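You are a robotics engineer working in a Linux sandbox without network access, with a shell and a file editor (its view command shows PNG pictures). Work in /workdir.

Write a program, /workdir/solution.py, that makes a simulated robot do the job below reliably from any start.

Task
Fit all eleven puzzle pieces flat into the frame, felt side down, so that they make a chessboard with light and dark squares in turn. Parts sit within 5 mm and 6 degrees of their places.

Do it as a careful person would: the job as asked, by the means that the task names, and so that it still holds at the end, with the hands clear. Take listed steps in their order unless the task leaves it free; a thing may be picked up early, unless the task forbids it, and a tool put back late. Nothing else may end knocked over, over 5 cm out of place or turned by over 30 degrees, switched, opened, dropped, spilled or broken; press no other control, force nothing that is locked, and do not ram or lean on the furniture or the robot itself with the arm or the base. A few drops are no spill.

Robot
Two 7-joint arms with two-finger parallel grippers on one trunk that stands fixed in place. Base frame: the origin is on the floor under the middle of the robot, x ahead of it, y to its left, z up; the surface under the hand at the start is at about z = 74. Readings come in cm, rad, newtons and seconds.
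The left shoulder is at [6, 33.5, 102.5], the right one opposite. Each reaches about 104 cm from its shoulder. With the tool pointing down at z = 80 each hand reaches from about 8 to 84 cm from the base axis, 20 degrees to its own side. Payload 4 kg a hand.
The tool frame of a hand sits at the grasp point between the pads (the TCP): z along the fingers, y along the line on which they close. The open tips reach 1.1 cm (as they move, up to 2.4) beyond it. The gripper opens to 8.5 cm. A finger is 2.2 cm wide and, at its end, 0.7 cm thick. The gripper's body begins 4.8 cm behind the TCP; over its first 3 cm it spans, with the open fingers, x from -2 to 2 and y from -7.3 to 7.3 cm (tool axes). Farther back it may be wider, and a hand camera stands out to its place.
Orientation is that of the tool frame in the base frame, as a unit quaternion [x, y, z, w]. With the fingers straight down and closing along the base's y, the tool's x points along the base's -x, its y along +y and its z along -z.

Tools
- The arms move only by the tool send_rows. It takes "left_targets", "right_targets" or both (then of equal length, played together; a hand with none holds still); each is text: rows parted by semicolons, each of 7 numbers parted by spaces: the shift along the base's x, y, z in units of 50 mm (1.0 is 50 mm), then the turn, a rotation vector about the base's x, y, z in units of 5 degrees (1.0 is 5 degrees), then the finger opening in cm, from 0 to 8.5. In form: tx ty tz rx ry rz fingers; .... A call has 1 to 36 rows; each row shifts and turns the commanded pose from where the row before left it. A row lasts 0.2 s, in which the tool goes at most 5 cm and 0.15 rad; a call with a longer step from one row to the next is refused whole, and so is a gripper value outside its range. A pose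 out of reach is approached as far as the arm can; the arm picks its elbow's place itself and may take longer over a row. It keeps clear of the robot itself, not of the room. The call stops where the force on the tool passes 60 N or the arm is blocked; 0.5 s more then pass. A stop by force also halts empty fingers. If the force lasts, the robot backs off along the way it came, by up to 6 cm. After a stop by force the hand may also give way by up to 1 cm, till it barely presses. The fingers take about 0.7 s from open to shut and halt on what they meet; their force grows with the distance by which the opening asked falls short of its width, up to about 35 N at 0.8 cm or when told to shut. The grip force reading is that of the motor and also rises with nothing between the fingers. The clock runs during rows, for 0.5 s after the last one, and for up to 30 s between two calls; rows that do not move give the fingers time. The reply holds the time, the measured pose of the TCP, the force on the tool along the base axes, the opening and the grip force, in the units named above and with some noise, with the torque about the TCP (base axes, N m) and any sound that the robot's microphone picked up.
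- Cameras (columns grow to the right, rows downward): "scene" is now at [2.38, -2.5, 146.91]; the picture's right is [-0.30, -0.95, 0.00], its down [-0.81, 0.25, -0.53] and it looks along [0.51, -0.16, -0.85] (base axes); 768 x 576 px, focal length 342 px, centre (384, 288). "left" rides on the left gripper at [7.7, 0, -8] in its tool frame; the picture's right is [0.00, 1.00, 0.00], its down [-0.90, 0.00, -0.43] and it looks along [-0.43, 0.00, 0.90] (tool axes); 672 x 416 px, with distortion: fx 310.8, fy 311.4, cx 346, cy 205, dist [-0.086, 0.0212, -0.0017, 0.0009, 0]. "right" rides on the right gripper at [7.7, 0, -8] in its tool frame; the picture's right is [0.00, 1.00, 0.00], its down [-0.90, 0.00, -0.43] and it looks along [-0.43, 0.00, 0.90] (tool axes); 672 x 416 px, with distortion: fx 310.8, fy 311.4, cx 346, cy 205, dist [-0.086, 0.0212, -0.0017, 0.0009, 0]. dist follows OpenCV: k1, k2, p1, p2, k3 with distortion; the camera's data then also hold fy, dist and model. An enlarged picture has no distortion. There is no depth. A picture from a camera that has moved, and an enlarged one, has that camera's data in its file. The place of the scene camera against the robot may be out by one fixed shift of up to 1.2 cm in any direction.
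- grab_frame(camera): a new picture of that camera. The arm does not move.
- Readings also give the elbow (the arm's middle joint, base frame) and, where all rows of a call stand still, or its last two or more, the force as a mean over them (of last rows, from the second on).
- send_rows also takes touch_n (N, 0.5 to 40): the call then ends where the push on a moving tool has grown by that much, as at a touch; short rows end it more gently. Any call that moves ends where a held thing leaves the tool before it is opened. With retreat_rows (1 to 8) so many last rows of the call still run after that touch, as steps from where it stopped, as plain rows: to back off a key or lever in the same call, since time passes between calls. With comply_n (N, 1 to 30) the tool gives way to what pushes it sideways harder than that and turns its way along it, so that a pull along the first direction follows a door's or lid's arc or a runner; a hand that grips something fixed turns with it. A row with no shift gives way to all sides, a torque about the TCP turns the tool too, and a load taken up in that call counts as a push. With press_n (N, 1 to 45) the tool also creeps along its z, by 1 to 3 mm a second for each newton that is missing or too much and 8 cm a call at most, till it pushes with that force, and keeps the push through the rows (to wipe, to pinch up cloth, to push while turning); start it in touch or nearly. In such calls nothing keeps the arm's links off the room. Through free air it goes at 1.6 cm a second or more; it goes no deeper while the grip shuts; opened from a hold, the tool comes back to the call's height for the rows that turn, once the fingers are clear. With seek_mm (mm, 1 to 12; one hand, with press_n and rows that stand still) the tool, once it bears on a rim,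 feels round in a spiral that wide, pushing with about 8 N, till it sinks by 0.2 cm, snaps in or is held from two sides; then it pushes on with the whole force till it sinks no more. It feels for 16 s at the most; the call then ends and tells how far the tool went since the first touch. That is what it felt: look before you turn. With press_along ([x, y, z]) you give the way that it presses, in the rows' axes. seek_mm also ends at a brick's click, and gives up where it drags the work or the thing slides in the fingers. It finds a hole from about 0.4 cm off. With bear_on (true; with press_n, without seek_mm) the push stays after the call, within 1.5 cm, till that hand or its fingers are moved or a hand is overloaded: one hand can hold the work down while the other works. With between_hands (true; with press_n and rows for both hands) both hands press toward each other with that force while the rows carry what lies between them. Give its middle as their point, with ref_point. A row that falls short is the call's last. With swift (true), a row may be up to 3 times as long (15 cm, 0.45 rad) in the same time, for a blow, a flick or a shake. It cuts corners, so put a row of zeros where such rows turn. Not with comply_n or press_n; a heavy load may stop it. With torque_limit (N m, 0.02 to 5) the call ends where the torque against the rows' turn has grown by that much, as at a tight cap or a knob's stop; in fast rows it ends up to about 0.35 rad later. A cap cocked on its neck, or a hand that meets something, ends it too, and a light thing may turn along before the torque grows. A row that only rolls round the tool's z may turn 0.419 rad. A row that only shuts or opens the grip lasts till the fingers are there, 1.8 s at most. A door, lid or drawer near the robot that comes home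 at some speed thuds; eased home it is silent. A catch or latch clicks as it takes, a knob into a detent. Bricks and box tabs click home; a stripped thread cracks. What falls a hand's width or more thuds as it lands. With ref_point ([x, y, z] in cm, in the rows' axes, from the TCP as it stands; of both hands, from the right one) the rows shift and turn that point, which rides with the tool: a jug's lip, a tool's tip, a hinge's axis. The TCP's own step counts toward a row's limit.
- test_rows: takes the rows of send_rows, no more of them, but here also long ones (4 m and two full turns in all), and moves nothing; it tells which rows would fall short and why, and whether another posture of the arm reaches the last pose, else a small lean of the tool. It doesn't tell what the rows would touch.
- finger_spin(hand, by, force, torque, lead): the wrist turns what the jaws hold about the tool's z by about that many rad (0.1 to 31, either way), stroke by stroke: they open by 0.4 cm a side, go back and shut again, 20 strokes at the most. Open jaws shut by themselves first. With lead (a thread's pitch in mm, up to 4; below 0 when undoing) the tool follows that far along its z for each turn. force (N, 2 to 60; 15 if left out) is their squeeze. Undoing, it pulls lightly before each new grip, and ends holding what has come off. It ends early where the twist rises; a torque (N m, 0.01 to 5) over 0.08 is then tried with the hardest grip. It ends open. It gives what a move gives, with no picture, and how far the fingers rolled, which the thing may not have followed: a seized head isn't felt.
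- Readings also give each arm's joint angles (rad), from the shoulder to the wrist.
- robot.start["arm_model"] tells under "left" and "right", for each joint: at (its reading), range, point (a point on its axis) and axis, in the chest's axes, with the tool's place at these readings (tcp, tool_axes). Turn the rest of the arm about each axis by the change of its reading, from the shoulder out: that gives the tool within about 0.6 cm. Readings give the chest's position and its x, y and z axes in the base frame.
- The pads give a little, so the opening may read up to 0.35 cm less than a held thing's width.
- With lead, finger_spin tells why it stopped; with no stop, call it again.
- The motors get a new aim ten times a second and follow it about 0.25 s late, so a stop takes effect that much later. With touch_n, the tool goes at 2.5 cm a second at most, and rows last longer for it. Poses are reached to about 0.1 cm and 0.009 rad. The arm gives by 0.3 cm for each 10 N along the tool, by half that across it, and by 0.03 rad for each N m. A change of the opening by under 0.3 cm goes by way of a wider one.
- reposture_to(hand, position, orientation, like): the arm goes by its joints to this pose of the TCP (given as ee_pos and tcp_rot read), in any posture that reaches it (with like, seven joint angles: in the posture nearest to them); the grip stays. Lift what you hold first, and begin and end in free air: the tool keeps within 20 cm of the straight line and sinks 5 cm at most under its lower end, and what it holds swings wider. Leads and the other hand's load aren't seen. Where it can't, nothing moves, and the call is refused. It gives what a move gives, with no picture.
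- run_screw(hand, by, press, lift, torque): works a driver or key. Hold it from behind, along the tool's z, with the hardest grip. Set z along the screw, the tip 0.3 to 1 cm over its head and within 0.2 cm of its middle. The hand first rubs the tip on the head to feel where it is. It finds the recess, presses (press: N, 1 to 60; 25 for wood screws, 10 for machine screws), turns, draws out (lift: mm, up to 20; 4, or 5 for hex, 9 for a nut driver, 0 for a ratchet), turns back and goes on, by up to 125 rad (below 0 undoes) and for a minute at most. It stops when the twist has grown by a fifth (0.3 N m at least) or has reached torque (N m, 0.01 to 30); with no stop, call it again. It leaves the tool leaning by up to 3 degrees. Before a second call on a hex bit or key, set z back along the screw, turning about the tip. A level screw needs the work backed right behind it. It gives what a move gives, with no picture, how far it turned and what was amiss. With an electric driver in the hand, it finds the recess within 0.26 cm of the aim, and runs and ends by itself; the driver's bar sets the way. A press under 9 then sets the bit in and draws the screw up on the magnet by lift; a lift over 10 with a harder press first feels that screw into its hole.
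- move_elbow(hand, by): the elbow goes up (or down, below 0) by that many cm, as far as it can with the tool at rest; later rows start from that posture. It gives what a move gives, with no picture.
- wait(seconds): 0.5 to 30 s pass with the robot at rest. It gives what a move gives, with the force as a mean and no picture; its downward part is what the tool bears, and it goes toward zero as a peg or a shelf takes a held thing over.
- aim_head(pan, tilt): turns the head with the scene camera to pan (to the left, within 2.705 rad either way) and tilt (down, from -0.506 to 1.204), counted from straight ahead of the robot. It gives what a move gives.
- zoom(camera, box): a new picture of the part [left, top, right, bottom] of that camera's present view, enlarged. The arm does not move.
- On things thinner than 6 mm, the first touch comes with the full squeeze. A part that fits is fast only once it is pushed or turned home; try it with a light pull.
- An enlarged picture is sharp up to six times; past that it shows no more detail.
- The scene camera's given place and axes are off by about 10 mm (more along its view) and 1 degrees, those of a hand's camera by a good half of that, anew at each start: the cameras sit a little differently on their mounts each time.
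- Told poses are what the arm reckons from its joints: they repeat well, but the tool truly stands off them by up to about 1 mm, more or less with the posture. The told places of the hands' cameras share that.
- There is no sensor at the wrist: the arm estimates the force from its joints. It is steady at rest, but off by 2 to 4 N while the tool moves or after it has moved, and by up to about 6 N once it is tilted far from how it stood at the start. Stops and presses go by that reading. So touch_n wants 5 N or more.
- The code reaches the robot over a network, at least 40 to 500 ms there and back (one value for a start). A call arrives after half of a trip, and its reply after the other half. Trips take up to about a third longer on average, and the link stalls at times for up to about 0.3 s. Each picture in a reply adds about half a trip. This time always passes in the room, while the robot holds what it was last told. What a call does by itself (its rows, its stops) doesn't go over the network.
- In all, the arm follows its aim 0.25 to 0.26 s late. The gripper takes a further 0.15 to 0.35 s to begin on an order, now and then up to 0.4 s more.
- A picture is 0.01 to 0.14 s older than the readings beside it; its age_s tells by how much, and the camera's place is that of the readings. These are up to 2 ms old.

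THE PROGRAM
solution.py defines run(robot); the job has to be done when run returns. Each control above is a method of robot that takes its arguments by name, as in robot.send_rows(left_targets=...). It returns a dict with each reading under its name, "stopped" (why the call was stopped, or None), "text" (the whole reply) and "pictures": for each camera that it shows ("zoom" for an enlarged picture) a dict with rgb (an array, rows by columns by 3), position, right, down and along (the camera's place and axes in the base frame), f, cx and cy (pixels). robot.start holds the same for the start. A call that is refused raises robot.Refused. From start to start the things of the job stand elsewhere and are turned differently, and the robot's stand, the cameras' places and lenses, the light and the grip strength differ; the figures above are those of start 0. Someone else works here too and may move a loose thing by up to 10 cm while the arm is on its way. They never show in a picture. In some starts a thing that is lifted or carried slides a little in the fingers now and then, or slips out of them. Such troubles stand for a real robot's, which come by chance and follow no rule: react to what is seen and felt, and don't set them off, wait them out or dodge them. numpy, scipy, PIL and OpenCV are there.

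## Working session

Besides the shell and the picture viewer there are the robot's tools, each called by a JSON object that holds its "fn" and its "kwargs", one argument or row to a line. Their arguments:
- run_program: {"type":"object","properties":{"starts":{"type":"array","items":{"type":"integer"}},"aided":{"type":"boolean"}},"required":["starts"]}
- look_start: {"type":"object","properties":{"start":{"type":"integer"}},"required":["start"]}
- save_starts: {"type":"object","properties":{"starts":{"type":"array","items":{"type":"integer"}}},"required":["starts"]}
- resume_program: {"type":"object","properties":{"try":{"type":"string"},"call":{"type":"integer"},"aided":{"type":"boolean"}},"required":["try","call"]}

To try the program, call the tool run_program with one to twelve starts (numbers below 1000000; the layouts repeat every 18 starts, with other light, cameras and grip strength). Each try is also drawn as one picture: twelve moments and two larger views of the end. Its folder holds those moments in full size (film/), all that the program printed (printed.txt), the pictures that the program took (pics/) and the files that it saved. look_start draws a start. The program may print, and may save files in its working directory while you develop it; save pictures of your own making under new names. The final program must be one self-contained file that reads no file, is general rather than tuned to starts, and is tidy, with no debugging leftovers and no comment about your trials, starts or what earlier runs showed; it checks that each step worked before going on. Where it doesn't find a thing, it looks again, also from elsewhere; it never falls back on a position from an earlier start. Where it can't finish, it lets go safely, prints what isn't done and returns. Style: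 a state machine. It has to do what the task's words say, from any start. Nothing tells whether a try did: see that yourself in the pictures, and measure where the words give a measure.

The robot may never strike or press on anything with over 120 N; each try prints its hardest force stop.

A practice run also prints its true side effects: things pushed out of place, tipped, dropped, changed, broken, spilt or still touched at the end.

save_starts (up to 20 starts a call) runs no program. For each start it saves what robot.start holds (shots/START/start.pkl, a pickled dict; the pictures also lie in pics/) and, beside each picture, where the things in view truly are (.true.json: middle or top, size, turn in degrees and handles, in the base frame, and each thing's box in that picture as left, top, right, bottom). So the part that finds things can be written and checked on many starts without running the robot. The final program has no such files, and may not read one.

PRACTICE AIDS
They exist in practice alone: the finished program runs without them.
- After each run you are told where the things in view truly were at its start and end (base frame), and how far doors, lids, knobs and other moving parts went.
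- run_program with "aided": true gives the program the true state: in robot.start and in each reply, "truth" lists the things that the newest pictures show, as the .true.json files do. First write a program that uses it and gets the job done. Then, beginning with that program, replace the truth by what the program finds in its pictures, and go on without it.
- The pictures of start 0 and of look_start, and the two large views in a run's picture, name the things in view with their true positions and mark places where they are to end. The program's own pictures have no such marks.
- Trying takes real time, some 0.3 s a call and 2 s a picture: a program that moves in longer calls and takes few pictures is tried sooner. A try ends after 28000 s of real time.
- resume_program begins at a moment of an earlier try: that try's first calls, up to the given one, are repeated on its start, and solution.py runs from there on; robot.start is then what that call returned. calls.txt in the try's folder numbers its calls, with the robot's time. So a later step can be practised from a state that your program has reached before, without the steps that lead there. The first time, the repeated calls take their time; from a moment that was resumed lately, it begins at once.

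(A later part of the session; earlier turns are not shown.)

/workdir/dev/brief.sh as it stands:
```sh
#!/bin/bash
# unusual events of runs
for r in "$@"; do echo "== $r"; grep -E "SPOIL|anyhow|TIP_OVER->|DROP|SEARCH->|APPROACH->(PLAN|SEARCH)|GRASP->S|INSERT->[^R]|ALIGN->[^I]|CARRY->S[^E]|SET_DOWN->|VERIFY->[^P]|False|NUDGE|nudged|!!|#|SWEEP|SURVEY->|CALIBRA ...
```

```bash
cd /workdir; cp -r src tmp/src_015; dev/brief.sh 015_start0 015_start5 | grep -v "^ file\|CALIBRATE\|SURVEY" | sed -E 's/ \[\(.*//' | cut -c1-130
```

```text
== 015_start0
SPOIL out 8 (38.20 -12.44 80.25 y82.3 s0.1)
 anyhow 8 4 True (37.41 -10.00 76.82 y84.4 s24.0) score 22.2/25.4 slack 1.2
SEARCH->PLAN 83-94 (37.40 -10.02 77.01 y84.6 s26.4) truth [37.8, -10.0, 76.1] y84.0 t26
 # 126 send_rows z78.14 F [-1.4, 1.5, 1.1] g 3.92 stopped in row 5 (left hand): touch
SPOIL side 3 left w 3.9 pick lean -20 to (70.57 3.62 78.00 y-50.0 s89.9)
TIP_OVER->SEARCH 144-148 
 anyhow 3 4 True (69.34 2.60 77.97 y129.0 s90.0) score 6.7/10.4 slack 0.1
SEARCH->PLAN 149-163 (69.34 2.60 77.97 y129.0 s90.0) truth [70.0, 3.1, 78.0] y131.0 t90
TIP_OVER->SEARCH 178-182 
SEARCH->PLAN 183-185 (64.68 6.77 75.80 y130.6 s0.0) truth [64.6, 6.6, 74.9] y130.0 t0
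SPOIL in 9 (51.24 -19.28 79.77 y170.3 s0.1)
 anyhow 9 4 True (51.32 -19.02 77.15 y167.2 s10.7) score 19.5/25.9 slack 1.6
SEARCH->PLAN 232-248 (51.35 -18.95 77.39 y167.6 s14.9) truth [51.2, -19.3, 76.4] y167.0 t16
SPOIL over 0 right w 3.9 pick lean -40 to (64.35 12.55 78.36 y-110.0 s60.0)
 # 294 send_rows z79.06 F [-0.3, 5.0, 2.6] g 3.96 stopped in row 8 (right hand): touch
TIP_OVER->SEARCH 293-297 
 anyhow 0 4 True (61.78 13.54 73.97 y70.0 s180.0) score 21.9/25.4 slack 1.4
SEARCH->PLAN 298-314 (61.78 13.54 73.97 y70.0 s180.0) truth [61.8, 13.5, 74.9] y70.0 t180
TIP_OVER->SEARCH 331-335 
SEARCH->PLAN 336-338 (64.16 7.61 75.80 y10.3 s0.0) truth [64.2, 7.6, 74.9] y10.0 t0
SPOIL out 1 (46.71 -0.81 80.60 y10.1 s0.1)
 anyhow 1 4 True (46.52 -0.48 76.98 y17.9 s18.9) score 20.4/25.4 slack 1.3
SEARCH->PLAN 387-398 (46.33 -0.33 77.36 y16.6 s26.3) truth [46.5, -0.8, 76.2] y17.0 t22
APPROACH->PLAN 399-401 (46.53 -0.34 77.27 y11.2 s36.2) truth [46.5, -0.8, 76.2] y17.0 t22
APPROACH->PLAN 402-406 (46.61 -0.40 77.08 y17.5 s22.2) truth [46.5, -0.8, 76.2] y17.0 t22
SPOIL in 4 (47.84 -5.12 79.72 y79.0 s0.2)
 anyhow 4 4 True (48.54 -5.19 78.35 y75.3 s0.5) score 13.1/25.5 slack 1.6
SEARCH->PLAN 454-465 (48.52 -5.19 78.45 y74.7 s1.3) truth [48.5, -5.2, 77.5] y74.0 t0
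SPOIL side 5 right w 5.9 pick lean 40 to (54.93 8.61 76.00 y-40.0 s89.9)
TIP_OVER->SEARCH 505-509 
 anyhow 5 4 True (53.54 9.76 75.93 y143.4 s90.0) score 10.3/13.2 slack 0.4
SEARCH->PLAN 510-521 (53.54 9.76 75.93 y143.4 s90.0) truth [54.3, 9.2, 76.0] y-102.0 t90
TIP_OVER->SEARCH 536-540 
SEARCH->PLAN 541-543 (54.21 9.28 75.80 y-43.2 s0.0) truth [54.2, 9.2, 74.9] y-44.0 t0
PLAN->INSPECT 544-543 
INSPECT->PLAN 544-546
SPOIL out 2 (38.16 -11.56 81.05 y82.4 s0.2)
 anyhow 2 4 True (36.60 -11.81 75.88 y91.8 s3.6) score 23.2/26.3 slack 1.6
SEARCH->PLAN 596-607 (36.55 -11.80 75.87 y92.3 s0.5) truth [36.6, -11.8, 74.9] y92.0 t0
SPOIL in 6 (56.30 -11.16 80.18 y-94.7 s0.5)
 anyhow 6 4 True (56.60 -10.66 78.37 y-91.5 s0.4) score 13.0/25.3 slack 1.6
SEARCH->PLAN 651-664 (56.64 -10.62 78.54 y-92.3 s0.9) truth [56.5, -10.7, 77.5] y-93.0 t0
SPOIL out 10 (38.19 -11.69 79.69 y81.1 s0.4)
 anyhow 10 4 True (36.99 -10.70 76.43 y88.0 s25.5) score 21.4/27.0 slack 1.1
SEARCH->PLAN 710-721 (36.96 -10.71 76.52 y88.3 s29.2) truth [37.4, -10.7, 75.7] y88.0 t30
PLAN->INSPECT 780-779 
INSPECT->DONE 780-782
== 015_start5
SPOIL out 4 (70.15 -11.15 80.26 y-81.7 s0.3)
SEARCH->PLAN 81-83 (70.27 -12.63 75.79 y-83.0 s0.0) truth [70.3, -12.7, 74.9] y-83.0 t0
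SPOIL side 10 left w 3.9 pick lean -30 to (85.24 23.89 77.99 y120.0 s89.9)
TIP_OVER->SEARCH 128-132 
 anyhow 10 4 True (84.22 25.35 77.95 y-49.3 s90.4) score 9.2/12.5 slack 0.2
SEARCH->PLAN 133-147 (84.22 25.35 77.95 y-49.3 s90.4) truth [84.8, 24.6, 78.0] y-157.0 t90
TIP_OVER->SEARCH 162-166 
SEARCH->PLAN 167-169 (85.05 26.62 75.79 y86.8 s0.0) truth [85.1, 26.6, 74.9] y86.0 t0
 # 186 send_rows z77.11 F [-1.4, 1.0, 2.6] g 3.96 stopped in row 12 (left hand): touch
SET_DOWN->PLAN 184-188 (51.49 15.47 75.79 y-19.9 s0.0) truth [51.6, 15.5, 74.9] y-21.0 t0
 # 230 send_rows z80.72 F [1.4, -0.7, 1.1] g 4.64 stopped in row 5 (right hand): left
GRASP->SLIPPED 223-231 width 4.64
SEARCH->PLAN 234-236 (55.37 -39.93 75.79 y57.7 s0.0) truth [55.4, -39.9, 74.9] y58.0 t0
SPOIL over 9 left w 1.9 pick lean -40 to (51.77 -15.36 77.49 y-120.0 s60.0)
TIP_OVER->SEARCH 278-282 
 anyhow 9 4 True (52.58 -14.10 73.98 y57.3 s179.9) score 21.8/25.5 slack 1.4
SEARCH->PLAN 283-296 (52.58 -14.10 73.98 y57.3 s179.9) truth [52.6, -14.0, 74.9] y56.0 t180
APPROACH->SEARCH 297-301 
 anyhow 9 4 True (52.54 -14.09 73.98 y57.0 s179.9) score 21.4/25.5 slack 1.3
SEARCH->PLAN 302-315 (52.54 -14.09 73.98 y57.0 s179.9) truth [52.6, -14.0, 74.9] y56.0 t180
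 # 331 send_rows z77.66 F [-0.8, -0.4, 2.1] g 3.96 stopped in row 8 (right hand): touch
TIP_OVER->SEARCH 330-334 
SEARCH->PLAN 335-337 (89.48 -30.81 75.79 y40.1 s0.0) truth [89.5, -30.9, 74.9] y40.0 t0
SPOIL out 5 (58.30 0.43 79.84 y-169.3 s0.2)
 anyhow 5 4 True (57.35 1.12 76.49 y-166.7 s27.7) score 16.9/21.9 slack 0.9
SEARCH->PLAN 386-397 (57.34 1.10 76.70 y-165.8 s30.6) truth [57.8, 1.3, 75.7] y-167.0 t30
SPOIL in 6 (63.11 -3.60 80.54 y88.5 s0.3)
 anyhow 6 4 True (63.14 -3.39 78.36 y87.4 s0.0) score 14.0/25.5 slack 1.8
SEARCH->PLAN 447-463 (62.91 -3.49 78.83 y88.3 s2.1) truth [63.2, -3.4, 77.5] y88.0 t0
SPOIL side 8 left w 3.9 pick lean -40 to (63.00 26.50 76.99 y-80.0 s89.9)
TIP_OVER->SEARCH 508-512 
 anyhow 8 4 True (62.61 28.18 77.10 y0.4 s89.5) score 12.0/13.7 slack 0.2
SEARCH->PLAN 513-524 (62.61 28.18 77.10 y0.4 s89.5) truth [62.8, 27.3, 77.0] y-80.0 t90
TIP_OVER->SEARCH 536-540 
SEARCH->PLAN 541-543 (63.14 25.55 75.79 y-78.2 s0.0) truth [63.2, 25.6, 74.9] y-79.0 t0
PLAN->INSPECT 544-543 
INSPECT->PLAN 544-546
 # 560 send_rows z81.05 F [-1.8, -2.8, -0.6] g 0.64 stopped in row 10 (left hand): left
CARRY->SLIPPED 559-560 
SEARCH->PLAN 563-565 (64.83 17.46 75.79 y-98.0 s0.0) truth [65.1, 17.5, 74.9] y-99.0 t0
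SPOIL out 3 (71.77 10.56 80.60 y90.6 s0.2)
 anyhow 3 4 True (71.86 11.20 76.54 y90.9 s32.0) score 19.3/23.7 slack 1.6
SEARCH->PLAN 612-626 (71.85 11.27 76.71 y91.3 s35.5) truth [72.0, 10.8, 75.8] y90.0 t37
SET_DOWN->PLAN 716-720 (69.57 -26.54 75.79 y80.0 s0.0) truth [69.6, -26.6, 74.9] y80.0 t0
PLAN->INSPECT 748-747 
INSPECT->DONE 748-750
```

```bash
cd /workdir && cat build.sh && wc -l src/*.py && ls
```

```text
#!/bin/bash
# ./build.sh dev|drop|shift|final
cd /workdir; cat src/[a-y]_*.py > solution.py
if [ "$1" != final ]; then cat dev/tail.py >> solution.py; fi
if [ -f "dev/$1.py" ]; then cat dev/$1.py >> solution.py; fi
python -m py_compile solution.py && wc -l solution.py
  375 src/a_geometry.py
  318 src/b_vision.py
  136 src/c_arm.py
  273 src/d_world.py
  279 src/e_plan.py
  514 src/f_job.py
 1895 total
__pycache__
build.sh
dev
pics
runs
shots
solution.py
src
start0
tmp
```

```bash
cd /workdir && cat src/a_geometry.py src/b_*.py
```

```text
"""Fit the eleven pieces of a chessboard puzzle into their frame.

The head camera finds the frame and the pieces. The hand cameras are calibrated on a piece and
then measure each piece before the grip, in the fingers, and against the frame and its neighbours.
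A planner picks the turn of the board, the order, the arm and the grip, and sets a piece down for
a new grip where no single grip serves. A state machine runs the job and checks every step.

Lengths are in cm, angles in rad, and a pose is a 4 x 4 matrix.
"""
from collections import Counter, namedtuple
from contextlib import suppress
from enum import Enum
from itertools import permutations, product

import cv2
import numpy as np
from scipy.ndimage import distance_transform_edt, gaussian_filter1d
from scipy.optimize import least_squares, linear_sum_assignment, minimize
from scipy.spatial.transform import Rotation, Slerp

DEG = np.pi / 180
UP = np.array([0.0, 0.0, 1.0])
SIDES = ((1, 0), (0, 1), (-1, 0), (0, -1))
AXES = (*np.eye(3), *-np.eye(3))

# The puzzle: each piece from above, row by row, with its light and dark squares.
PATTERNS = ("L./DL/LD/D.", ".DL/.LD/LD.", ".L.L/LDLD", ".D/DL/.D/.L", "LD/DL/L./D.", "LD/DL/.D",
            ".D./DLD/.DL", ".DL/DLD/..L", "LDL/DL./L..", ".D./DL./LDL", "LDLD/DL..")
CELL, THICK, BEVEL = 2.0, 1.8, 0.05
STEEP = 50 * DEG                    # a piece that slopes less falls on its felt; one that slopes more has tumbled
PLAY = 0.1                          # gap between neighbours in the finished board
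FRAME_OUT, FRAME_IN = 9.65, 8.05    # half widths of the frame
RIM, FLOOR = 1.6, 0.8               # heights over the table
SEAT = FLOOR + THICK                # top of a piece that lies in the frame

# The robot.
TABLE_Z = 74.0                      # rough height of the table; the arms feel for the true one
UPPER_ARM, FOREARM, WRIST = 42.07, 31.44, 30.95
CAMERA_AT, CAMERA_ALONG = np.array([7.7, 0.0, -8.0]), np.array([-0.43, 0.0, 0.90])
WIDE_OPEN = 8.5
PAD = 1.1                           # half width of a finger
OPEN_BY, RELEASE_BY = 1.6, 0.8      # how much wider than the piece the fingers stand before and after a grip

# Kinds of edge and colours of face that the cameras measure.
BETWEEN, LIGHT_SIDE, DARK_SIDE, RIM_SIDE = range(4)
DARK, LIGHT, FELT = range(3)


# ------------------------------------------------------------------------------------ poses

def make_pose(rotation, position):
    pose = np.zeros(np.shape(rotation)[:-2] + (4, 4))
    pose[..., :3, :3], pose[..., :3, 3], pose[..., 3, 3] = rotation, position, 1.0
    return pose


def flat_pose(x, y, z, yaw=0.0):
    return make_pose(Rotation.from_rotvec(yaw * UP).as_matrix(), (x, y, z))


def twist(values):
    """The pose for a shift and a rotation vector."""
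    return make_pose(Rotation.from_rotvec(values[3:]).as_matrix(), values[:3])


def untwist(pose):
    return np.r_[pose[:3, 3], Rotation.from_matrix(pose[:3, :3]).as_rotvec()]


def between(first, second):
    """The second pose as seen from the first."""
    return np.linalg.inv(first) @ second


def place(pose, points):
    """Points given in a pose's frame, in the outer frame; takes a stack of poses too."""
    return points @ np.swapaxes(pose[..., :3, :3], -1, -2) + pose[..., None, :3, 3]


def raised(pose, height):
    pose = pose.copy()
    pose[..., 2, 3] += height
    return pose


def yaw_of(pose):
    return np.arctan2(pose[..., 1, 0], pose[..., 0, 0])


def slope_of(pose):
    return np.arccos(np.clip(pose[..., 2, 2], -1, 1))


def flattened(pose, z):
    return flat_pose(pose[0, 3], pose[1, 3], z, yaw_of(pose))


def wrap(angle, period=2 * np.pi):
    return (angle + period / 2) % period - period / 2


def unit(vectors):
    return vectors / np.maximum(np.linalg.norm(vectors, axis=-1, keepdims=True), 1e-9)


def ramp(values, low, high):
    return np.clip((values - low) / (high - low), 0, 1)


def mismatch(first, second):
    """Distance and angle between two poses."""
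    step = untwist(between(first, second))
    return np.linalg.norm(step[:3]), np.linalg.norm(step[3:])


def tool_axes(yaw, lean):
    """Fingers down and the camera toward yaw; a lean swings the fingertips to the camera's side."""
    ahead = np.array([np.cos(yaw), np.sin(yaw), 0.0])
    x = np.cos(lean) * ahead + np.sin(lean) * UP
    z = np.sin(lean) * ahead - np.cos(lean) * UP
    return np.column_stack([x, np.cross(z, x), z])


# --------------------------------------------------------------------------------- the hand

def tip_reach(opening):
    """How far the fingertips stand beyond the TCP."""
    return np.interp(opening, (0, 2, 3, 4, 5, 6, 7, 8.5), (2.40, 2.44, 2.38, 2.27, 2.11, 1.90, 1.63, 1.12))


def finger_points(opening):
    """Points all over both fingers, in the tool frame."""
    levels = ((0, PAD, 0.7), (0.5, PAD, 0.8), (1, PAD, 0.9), (2, PAD, 1.4), (3.5, 1.4, 2.4))
    return np.array([(x * half, side * (opening / 2 + y * thick), tip_reach(opening) - back)
                     for (back, half, thick), side, x, y
                     in product(levels, (-1, 1), (-1, -0.5, 0, 0.5, 1), (0, 0.5, 1))])


def body_points():
    """Points on the gripper's linkage, body, camera and wrist, in the tool frame."""
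    linkage = product((-2, 2), (-5.5, -3, 0, 3, 5.5), (-3.0,))
    body = product((-2, 2), (-7.3, -4, 0, 4, 7.3), (-4.8,))
    barrel = product((-4.5, 0, 4.5), (-4.5, 0, 4.5), (-9.0, -15.0, -22.0, -WRIST))
    camera = product((5.3, 10.5), (-2.5, 2.5), (-7.0, -12.0))
    return np.array([*linkage, *body, *barrel, *camera])


def hand_points(*openings):
    return np.concatenate([body_points(), *map(finger_points, openings)])


def hand_boxes(tool, opening):
    """The fingers and the body as boxes that can hide things from the hand's camera."""
    tip, half = tip_reach(opening), opening / 2
    boxes = [((-2.0, -7.3, -12.0), (2.0, 7.3, -4.8))]
    for wide, out, low, high in ((PAD, 1.2, tip - 2, tip), (1.4, 2.6, tip - 4.5, tip - 2), (2.0, 4.0, -4.8, tip - 4.5)):
        boxes += [((-wide, half, low), (wide, half + out, high)), ((-wide, -half - out, low), (wide, -half, high))]
    return tool, np.array(boxes)


def hidden(points, eye, solids, margin=0.2):
    """Which points lie behind one of the solids, each a pose with its boxes."""
    result = np.zeros(len(points), bool)
    for pose, boxes in solids:
        inverse = np.linalg.inv(pose)
        start, end = place(inverse, points)[:, None], place(inverse, eye[None])
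        way = np.where(abs(end - start) < 1e-9, 1e-9, end - start)
        low, high = (boxes[:, 0] - margin - start) / way, (boxes[:, 1] + margin - start) / way
        enter, leave = np.minimum(low, high).max(2), np.maximum(low, high).min(2)
        result |= ((enter < leave) & (leave > 0) & (enter < 1)).any(1)
    return result


# ------------------------------------------------------------------------------- the puzzle

Faces = namedtuple("Faces", "points normals colours cubes")
Grip = namedtuple("Grip", "tool width depth cost")


class Shape:
    """One piece. Its frame lies in the middle of its top, z up."""

    def __init__(self, pattern):
        squares = [(x, -y, mark == "L") for y, row in enumerate(pattern.split("/"))
                   for x, mark in enumerate(row) if mark != "."]
        grid = np.array(squares)[:, :2]
        self.cells = CELL * (grid - (grid.min(0) + grid.max(0)) / 2)
        self.light = np.array([light for _, _, light in squares])
        self.tops = np.c_[self.cells, np.zeros(len(grid))]
        self.cubes = self.tops - THICK / 2 * UP
        self.boxes = np.stack([self.tops - (CELL / 2, CELL / 2, THICK), self.tops + (CELL / 2, CELL / 2, 0)], 1)
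        self.corners = np.array([(x + dx, y + dy, z) for (x, y), dx, dy, z
                                 in product(self.cells, (-1, 1), (-1, 1), (0, -THICK))])
        self.edges = self._edges({(x, y) for x, y, _ in squares}, squares)
        self.light_edges = self.edges[self.edges[:, 6] != DARK_SIDE]
        self.faces = self._faces()
        self.grips = self._grips()
        self.tools = np.array([grip.tool for grip in self.grips])

    def _edges(self, taken, squares):
        """Rows of point, outward normal and kind along the edges of the top."""
        rows = []
        for (x, y, light), middle in zip(squares, self.cells):
            for nx, ny in SIDES:
                inner = (x + nx, y + ny) in taken
                if inner and not light:
                    continue
                kind = BETWEEN if inner else LIGHT_SIDE if light else DARK_SIDE
                out = {BETWEEN: 0.993, LIGHT_SIDE: 0.969, DARK_SIDE: 0.945}[kind]    # where the bevels show the edge
                rows += [(middle[0] + nx * out - ny * s, middle[1] + ny * out + nx * s, -BEVEL, nx, ny, 0, kind)
                         for s in np.linspace(-0.6, 0.6, 5)]
        return np.array(rows)

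    def _faces(self):
        """Points all over the outside, with the outward normal, the colour and the cube of each."""
        rows = []
        for (number, cube), normal in product(enumerate(self.cubes), AXES):
            if np.linalg.norm(cube + CELL * normal - self.cubes, axis=1).min() > 0.1:
                colour = FELT if normal[2] < 0 else LIGHT if self.light[number] else DARK
                for a, b in product((-0.72, 0, 0.72), repeat=2):
                    out = normal + a * np.roll(normal, 1) + b * np.roll(normal, 2)
                    rows.append((cube + out * (CELL, CELL, THICK) / 2, normal, colour, number))
        return Faces(*map(np.array, zip(*rows)))

    def _grips(self):
        """All tool poses in which both pads meet flat, opposite sides of the piece."""
        grips = []
        pad = np.array(list(product(np.linspace(-PAD, PAD, 23), np.arange(0.05, 3, 0.1))))
        for yaw, lean, depth in product(np.arange(4) * 90 * DEG, np.array([-18, 0, 10, 18, 25, 31, 37]) * DEG,
                                        (0.78, 1.35)):
            axes = tool_axes(yaw, lean)
            ahead = np.array([np.cos(yaw), np.sin(yaw), 0.0])
            along, across = self.tops @ ahead, self.tops @ axes[:, 1]
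            tip_z = PAD * abs(np.sin(lean)) - depth
            points = pad[:, :1] * axes[:, 0] - pad[:, 1:] * axes[:, 2] + tip_z * UP
            patch = points[points[:, 2] < 0] @ ahead
            for at in np.arange(-4, 4.01, 0.25):
                near = (along + 1.25 > at + patch.min()) & (along - 1.25 < at + patch.max())
                if not near.any():
                    continue
                low, high = across[near].min(), across[near].max()
                width = high - low + CELL - PLAY
                on_cell = abs(at + patch[:, None] - along) <= CELL / 2 + 1e-6
                both = (on_cell & (abs(across - low) < 0.1)).any(1) & (on_cell & (abs(across - high) < 0.1)).any(1)
                if width > 6 or both.mean() < 0.7 or np.ptp(patch[both]) < 1.2:
                    continue
                lever = abs(at + patch[both].mean() - along.mean())
                cost = (1.5 * (1 - both.mean()) + 0.35 * lever + 0.1 * lever ** 2 + 0.7 * (depth < 1)
                        + abs(lean) / (25 * DEG) + 0.6 * (lean < 0) + 0.3 * (width > 5) + 0.2 * (width < 3))
                tip = at * ahead + (low + high) / 2 * axes[:, 1] + tip_z * UP
                grips.append(Grip(make_pose(axes, tip - tip_reach(width) * axes[:, 2]), width, depth, cost))
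        return sorted(grips, key=lambda grip: grip.cost)

    def grips_from_above(self, pose):
        """Grips on any two faces, with the fingertips at the middle of a cube, for a piece that has tumbled."""
        highest = place(pose, self.corners)[:, 2].max()
        for cube, y, angle in product(self.cubes, AXES, np.arange(0, 360, 10) * DEG):
            row = self.cubes[np.linalg.norm(np.cross(self.cubes - cube, y), axis=1) < 0.1]
            z = Rotation.from_rotvec(angle * y).apply(np.roll(y, 1))
            width, tip = np.ptp(row @ y) + (THICK if y[2] else CELL - PLAY), (row[0] + row[-1]) / 2
            if width > 6 or (cube != row[0]).any() or pose[2, :3] @ z > -np.cos(42 * DEG):
                continue
            tool = make_pose(np.column_stack([np.cross(y, z), y, z]), tip - tip_reach(width) * z)
            points = place(pose @ tool, hand_points(width + OPEN_BY))
            if not hidden(points, pose[:3, 3] + 1000 * UP, [(pose, self.boxes)]).any():
                lever = np.linalg.norm(np.cross(tip - self.cubes.mean(0), y))
                yield Grip(tool, width, highest - points[:, 2].min(), 0.35 * lever + 3 * (1 + pose[2, :3] @ z))


def frame_edges():
    """Rows of point, outward normal and kind round the frame, whose own frame lies on the table."""
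    return np.array([(nx * FRAME_OUT - ny * s, ny * FRAME_OUT + nx * s, RIM, nx, ny, 0, RIM_SIDE)
                     for (nx, ny), s in product(SIDES, np.linspace(-9.2, 9.2, 47))])


def moved_edges(pose, edges):
    return np.c_[place(pose, edges[:, :3]), edges[:, 3:6] @ pose[:3, :3].T, edges[:, 6]]


def square_of(points):
    """Column and row of the board's squares under points given in the frame's own frame."""
    return np.floor(points[..., :2] / CELL + 4).astype(int)


def solve_puzzle(shapes):
    """The pose of every piece in the frame, such that the colours alternate."""
    options = [[] for _ in range(64)]
    for index, shape in enumerate(shapes):
        for turn, column, row in product(range(4), range(8), range(8)):
            pose = flat_pose(0, 0, SEAT, turn * 90 * DEG)
            pose[:2, 3] = CELL * (np.array([column, row]) - 3.5) - place(pose, shape.tops)[0, :2]
            squares = square_of(place(pose, shape.tops))
            if squares.min() >= 0 and squares.max() < 8 and np.all(squares.sum(1) % 2 == shape.light):
                bits = [int(bit) for bit in squares @ (1, 8)]
                options[min(bits)].append((index, sum(1 << bit for bit in bits), pose))

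    def fill(covered, chosen):
        if len(chosen) == len(shapes):
            return [chosen[index] for index in range(len(shapes))]
        first_free = (~covered & (covered + 1)).bit_length() - 1
        for index, bits, pose in options[first_free]:
            if index not in chosen and not covered & bits:
                solution = fill(covered | bits, {**chosen, index: pose})
                if solution:
                    return solution
        return None

    return fill(0, {})


class Puzzle:
    """The pieces, their places in the frame, and the gaps that their true poses leave."""
    WALL = -1

    def __init__(self):
        self.shapes = [Shape(pattern) for pattern in PATTERNS]
        self.slots = solve_puzzle(self.shapes)
        self.owner = {}
        for index, (shape, slot) in enumerate(zip(self.shapes, self.slots)):
            self.owner.update({tuple(square): index for square in square_of(place(slot, shape.tops))})
        self.joints = []
        for (column, row), index in self.owner.items():
            for nx, ny in SIDES:
                other = self.owner.get((column + nx, row + ny), self.WALL)
< truncated lines 325-435 >
...points).astype(np.float32), None,
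                         cv2.INTER_LINEAR, borderValue=outside)


def square_grid(middle, z, count, step):
    """Points on a level square, indexed [y, x], with count steps to each side of the middle."""
    x, y = np.meshgrid(*(c + step * np.arange(-count, count + 1) for c in middle[:2]))
    return np.dstack([x, y, np.full_like(x, z)])


def turned(image, yaw):
    """A square map in axes that are turned by yaw about its middle."""
    middle = (len(image) - 1) / 2
    return cv2.warpAffine(image, cv2.getRotationMatrix2D((middle, middle), yaw / DEG, 1), image.shape[::-1])


def find_marks(view, pose, edges, reach):
    """Seek each model edge in the picture, at most reach away from where the pose puts it."""
    points, normals, kinds = place(pose, edges[:, :3]), edges[:, 3:6] @ pose[:3, :3].T, edges[:, 6].astype(int)
    pixels = view.project(points)
    tangents = view.project(points + 0.1 * np.cross(pose[:3, 2], normals)) - pixels
    across = unit(tangents[:, ::-1] * (1, -1))
    scale = np.sum(across * (view.project(points + 0.1 * normals) - pixels), axis=1) / 0.1
    across *= np.sign(scale)[:, None]
    limit = np.maximum(reach * abs(scale), 1.5)
    on_rim = kinds[:, None] == RIM_SIDE
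    wall = on_rim * np.maximum(np.sum(across * (view.project(points - RIM * UP) - pixels), axis=1, keepdims=True), 0)
    steps = np.arange(-np.ceil(limit.max()) - 3, np.ceil(limit.max() + wall.max()) + 3.1, 0.5)
    lines = pixels[:, None] + across[:, None] * steps[:, None]
    profile = np.mean([cv2.remap(view.layers, (lines + k * tangents[:, None]).astype(np.float32), None, cv2.INTER_LINEAR,
                                 borderMode=cv2.BORDER_REPLICATE) for k in (-1.2, -0.6, 0, 0.6, 1.2)], axis=0)
    fall = -2 * gaussian_filter1d(profile[..., :3], 2.0, axis=1, order=1)
    weights = np.array([(0.7, 0.7, -0.4), (0.9, 0.6, -0.5), (0, 0, 0), (1, -1, 0)])
    strength = np.where(kinds[:, None] == DARK_SIDE, np.linalg.norm(fall, axis=2) * 0.7,
                        np.einsum("nsc,nc->ns", fall, weights[kinds]))
    # Where the rim's outer wall shows, both its top and its foot must be there, and then the table.
    foot, beyond = (np.minimum(np.arange(len(steps)) + np.rint(2 * wall).astype(int) + more, len(steps) - 1) for more in (0, 6))
    strength = np.sqrt(np.maximum(strength, 0) * np.maximum(np.take_along_axis(strength, foot, 1), 0))
    peaks = np.zeros_like(strength)
    peaks[:, 1:-1] = strength[:, 1:-1] * (strength[:, 1:-1] >= np.maximum(strength[:, :-2], strength[:, 2:]))
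    peaks *= ~on_rim | (np.take_along_axis(profile[..., 3], beyond, 1) < 0.2)
    nearness = np.maximum(1 - 0.5 * (steps / limit[:, None]) ** 2, 0) * (abs(steps) <= limit[:, None])
    best, rows = np.clip((peaks * nearness).argmax(1), 1, len(steps) - 2), np.arange(len(edges))
    before, peak, after = (strength[rows, best + k] for k in (-1, 0, 1))
    offset = steps[best] + 0.25 * (before - after) / np.minimum(before - 2 * peak + after, -1e-6)
    needed = np.array([5.0, 5.0, 3.0, 2.0])[kinds]
    found = (peaks * nearness)[rows, best] > needed
    return Marks(edges[found, :3], kinds[found], (pixels + across * offset[:, None])[found], across[found])


def mark_errors(view, in_camera, marks):
    """How far each mark lies off its edge, in cm at the thing, and what is normal for that."""
    local = place(in_camera, marks.points)
    size = local[:, 2] / view.focal
    return np.sum((view.to_pixels(local) - marks.pixels) * marks.normals, axis=1) * size, np.hypot(0.02, 0.3 * size)


def visible_edges(view, pose, edges, solids):
    """The edges that stand out in a view: those between squares and those on the outline."""
    points, kinds = place(pose, edges[:, :3]), edges[:, 6]
    facing = np.sum(unit(view.eye - points) * (edges[:, 3:6] @ pose[:3, :3].T), axis=1)
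    clear = (kinds == BETWEEN) | (kinds == RIM_SIDE) | (facing < 0)
    return edges[clear & view.sees(points, solids)]


def fit_pose(view, guess, edges, freedom, reaches=(0.5, 0.2, 0.1), solids=()):
    """Move a thing's pose until its edges lie on those of the picture.

    The result tells which share of the visible edges bears the pose out, and how sure it is.
    """
    pose, support, spread = guess, 0.0, freedom
    marks = Marks(np.zeros((0, 3)), np.zeros(0), np.zeros((0, 2)), np.zeros((0, 2)))
    for reach in reaches:
        shown = visible_edges(view, pose, edges, solids)
        marks = find_marks(view, pose, shown, reach) if len(shown) >= 10 else marks
        if len(shown) < 10 or len(marks.points) < 8:
            return Fit(guess, 0.0, freedom, marks)
        for _ in range(6):
            in_camera = between(view.pose, pose)
            errors, noise = mark_errors(view, in_camera, marks)
            local = place(in_camera, marks.points)
            push = np.c_[marks.normals, -np.sum(marks.normals * local[:, :2], axis=1) / local[:, 2]] @ in_camera[:3, :3]
            jacobian = np.c_[push, np.cross(marks.points, push)]
            weights = 1 / (1 + (errors / np.maximum(reach / 3, 1.5 * noise)) ** 2) ** 2 / noise ** 2 / 2
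            information = jacobian.T @ (weights[:, None] * jacobian) + np.diag(freedom ** -2.0)
            slope = jacobian.T @ (weights * errors) + untwist(between(guess, pose)) / freedom ** 2
            pose = pose @ twist(-np.linalg.solve(information, slope))
        good = abs(errors) < 2.2 * noise
        support = np.sum(marks.kinds[good] != DARK_SIDE) / max(np.sum(shown[:, 6] != DARK_SIDE), 5)
        spread = np.sqrt(np.diag(np.linalg.inv(information)))
    return Fit(pose, support, spread, Marks(*(part[good] for part in marks)))


def match_shapes(view, shapes, plane, radius, explained=None):
    """For each shape, the score and the pose of its best match with its top in the plane, near its origin.

    Every square that the picture bears out counts for the match, unless known things explain it,
    and every other counts against it.
    """
    step = 0.2
    inner = int(radius / step)
    count = int(np.hypot(inner, inner) + 5.5 / step)
    grid = place(plane, square_grid((0, 0), 0, count, step))
    solid = np.min([view.sample(view.not_table, grid - depth * plane[:3, 2], 1.0) for depth in (0, 0.5, 1.0, 1.5)], axis=0)
    seen = view.sees(grid.reshape(-1, 3), border=0).reshape(solid.shape)
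    taken = 0 if explained is None else view.sample(explained, grid)
    maps = [np.where(seen, 2 * solid * view.sample(share, grid) - 1 - taken, -0.3).astype(np.float32)
            for share in (view.dark, view.light)]
    quarter_turns = [[np.rint(place(flat_pose(0, 0, 0, k * 90 * DEG), shape.tops)[:, :2] / step).astype(int)
                      for k in range(4)] for shape in shapes]
    best = [(-np.inf, None)] * len(shapes)
    for yaw in np.arange(0, 90, 3) * DEG:
        means = [cv2.blur(turned(image, yaw), (9, 9)) for image in maps]
        for index, shape in enumerate(shapes):
            for k, cells in enumerate(quarter_turns[index]):
                scores = sum(means[int(is_light)][y - inner:y + inner + 1, x - inner:x + inner + 1]
                             for (x, y), is_light in zip(cells + count, shape.light))
                _, score, _, at = cv2.minMaxLoc(scores)
                if score > best[index][0]:
                    x, y = step * (np.array(at) - inner)
                    best[index] = score, plane @ flat_pose(0, 0, 0, yaw) @ flat_pose(x, y, 0, k * 90 * DEG)
    return best


class Evidence:
    """What several views say about the faces of a piece, whichever way it lies.

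    Each view comes with a map of what known things explain in it, and a map of where it counts at all.
    """
    KNOWN, CLEAR = 3, 4                 # the layers after those of the colours

    def __init__(self, shape, views, maps):
        self.shape, self.views, self.layers = shape, views, []
        for view, (known, clear) in zip(views, maps):
            felt = cv2.erode(cv2.dilate(view.felt, None, iterations=5), None, iterations=3)    # wood shows round each patch
            layers = np.dstack([view.not_table * view.dark, view.not_table * view.light, felt, known, np.ones_like(known)])
            self.layers.append(cv2.GaussianBlur((layers * clear[..., None]).astype(np.float32), (0, 0), 1.2))

    def news(self, grid):
        """How far the views that show each point agree that something unknown is there."""
        sums = sum(view.sample(layers, grid) for view, layers in zip(self.views, self.layers))
        known, clear = sums[..., self.KNOWN], sums[..., self.CLEAR]
        return np.maximum(sums[..., :self.KNOWN].sum(2) - known, 0) / np.maximum(clear, 1)

    def weigh(self, pose, shifts=np.zeros((1, 3))):
        """For each shift of a pose: its score, and for each cube the area that is borne out and the area in view."""
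        faces, sums = self.shape.faces, 0
        points, normals = place(pose, faces.points), faces.normals @ pose[:3, :3].T
        for view, layers in zip(self.views, self.layers):
            eye = view.eye - shifts.mean(0)
            facing = np.sum(unit(eye - points) * normals, axis=1)
            facing *= np.where(faces.colours == FELT, ramp(facing, 0.6, 0.85), 1)       # felt shines at a slant
            areas = CELL ** 2 / 9 * facing / len(self.views)
            front = np.flatnonzero(areas > 0)
            front = front[~hidden(points[front], eye, [(pose, self.shape.boxes)], -0.02)]
            values = view.sample(layers, points[front] + shifts[:, None])
            values = np.array([values[:, np.arange(len(front)), faces.colours[front]], values[..., self.KNOWN], values[..., self.CLEAR]])
            sums = sums + values @ (areas[front, None] * np.eye(len(self.shape.cubes))[faces.cubes[front]])
        borne_out, known, shown = sums
        return np.sum(2 * borne_out - shown - known, axis=1), borne_out, shown

    def bears_out(self, pose):
        """Whether each cube shows where a pose has it, and the whole is more than known things."""
        (score,), (borne_out,), (shown,) = self.weigh(pose)
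        return np.all(borne_out > 0.6 * shown - 0.4) and score > max(0.2 * shown.sum(), 3)


def match_frame(view, middle, z, radius, solids=()):
    """Score and pose of the best match for a red square rim with the table round it."""
    step = 0.4
    half = int((FRAME_OUT + 1.4) / step)
    grid = square_grid(middle, z + RIM, int(radius / step) + half, step)
    seen = view.sees(grid.reshape(-1, 3), solids, 0).reshape(grid.shape[:2])
    red = (seen * view.sample(2 * ramp(view.warmth, 0.3, 0.6) - 1, grid)).astype(np.float32)
    green = (seen * (2 * np.maximum(*(view.sample(view.table, grid - down * UP) for down in (0, RIM))) - 1)).astype(np.float32)
    out = abs(square_grid((0, 0), 0, half, step)[..., :2]).max(2)
    rim, ring = (out > FRAME_IN) & (out < FRAME_OUT), out > FRAME_OUT
    best = -np.inf, None
    for yaw in np.arange(0, 90, 3) * DEG:
        scores = sum(cv2.matchTemplate(turned(image, yaw), (mask / mask.sum() / 2).astype(np.float32), cv2.TM_CCORR)
                     for image, mask in ((red, rim), (green, ring)))
        _, score, _, at = cv2.minMaxLoc(scores)
        if score > best[0]:
            x, y = step * (np.array(at) - (len(scores) - 1) / 2)
            best = score, flat_pose(*middle[:2], z, yaw) @ flat_pose(x, y, 0)
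    return best


def table_outline(view):
    """The table's top in a picture of the head camera, as a mask."""
    table = cv2.morphologyEx(view.table.astype(np.uint8), cv2.MORPH_OPEN, np.ones((5, 5), np.uint8))
    count, labels, stats, _ = cv2.connectedComponentsWithStats(table)
    mask = np.zeros(table.shape, np.uint8)
    if count > 1:
        areas = stats[1:, cv2.CC_STAT_AREA]
        large = np.isin(labels, 1 + np.flatnonzero(areas > 0.15 * areas.max()))
        cv2.fillConvexPoly(mask, cv2.convexHull(cv2.findNonZero(large.astype(np.uint8))), 1)
    return mask


def light_spots(view, z):
    """Places on the table with about as much light wood as a piece shows."""
    step = 0.4
    grid = square_grid((55, -8), z, int(72 / step), step)
    table = view.table.astype(np.float32)
    brightness = cv2.blur(view.green * table, (61, 61)) / np.maximum(cv2.blur(table, (61, 61)), 1e-3)
    on_table = cv2.erode(table_outline(view), np.ones((5, 5), np.uint8)) > 0
    wood = (view.green > 1.2 * brightness) & (view.warmth > np.where(view.green > 215, 0.15, 0.3))    # glare pales it
    light = view.sample(on_table & wood, grid) > 0.5
    count, labels = cv2.connectedComponents(cv2.dilate(light.astype(np.uint8), np.ones((5, 5), np.uint8)))
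    spots = [grid[light & (labels == label)] for label in range(1, count)]
    return [spot.mean(0) for spot in spots if 2.5 < len(spot) * step ** 2 < 90]


def box_round(view, points, margin, least=0.0):
    """The part of a view, in its own proportions, that holds the points."""
    pixels = view.project(points)
    low, high = pixels.min(0) - margin, pixels.max(0) + margin
    half = view.size / 2 * np.clip(np.max((high - low) / view.size), least, 1)
    middle = np.clip((low + high) / 2, half, view.size - half)
    return [int(round(value)) for value in (*(middle - half), *(middle + half))]


def solve_mount(sightings, table):
    """How a hand's camera sits on its mount, from fits of one piece in views from several sides.

    Gives the correction to the camera's told pose, the piece's pose and the worst disagreement.
    """
    first = flattened(sightings[0][1].pose, table + THICK)
    view_noise = np.array([0.03, 0.03, 0.03, 0.12 * DEG, 0.12 * DEG, 0.12 * DEG])
    priors = np.r_[0.6, 0.6, 1.2, [0.7 * DEG] * 3, 3, 3, 0.02, 0.3, np.tile(view_noise, len(sightings))]

    def residuals(values):
        mount, piece = twist(values[:6] * priors[:6]), first @ flat_pose(*(values[6:10] * priors[6:10]))
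        parts = [values]
        for (view, fit), noise in zip(sightings, values[10:].reshape(-1, 6)):
            errors, normal = mark_errors(view, between(view.told @ mount @ twist(noise * view_noise), piece), fit.marks)
            parts.append(errors / normal / 1.5)
        return np.concatenate(parts)

    values = least_squares(residuals, np.zeros(len(priors))).x
    found = values * priors
    return twist(found[:6]), first @ flat_pose(*found[6:10]), abs(values[10:]).max()


def solve_head_mount(view, anchors):
    """How the head camera sits on its mount, from things that both it and a hand's camera have placed."""
    priors = np.r_[1.2, 1.2, 2.0, [1.0 * DEG] * 3]
    corners = np.array(list(product((-3, 3), (-3, 3), (0,))))
    pixels = view.project(np.concatenate([place(seen, corners) for seen, _ in anchors]))
    points = np.concatenate([place(measured, corners) for _, measured in anchors])

    def residuals(values):
        local = place(np.linalg.inv(view.told @ twist(values * priors)), points)
        return np.r_[values, (view.to_pixels(local) - pixels).ravel()]

    return twist(least_squares(residuals, np.zeros(6), loss="cauchy", f_scale=2).x * priors)
```

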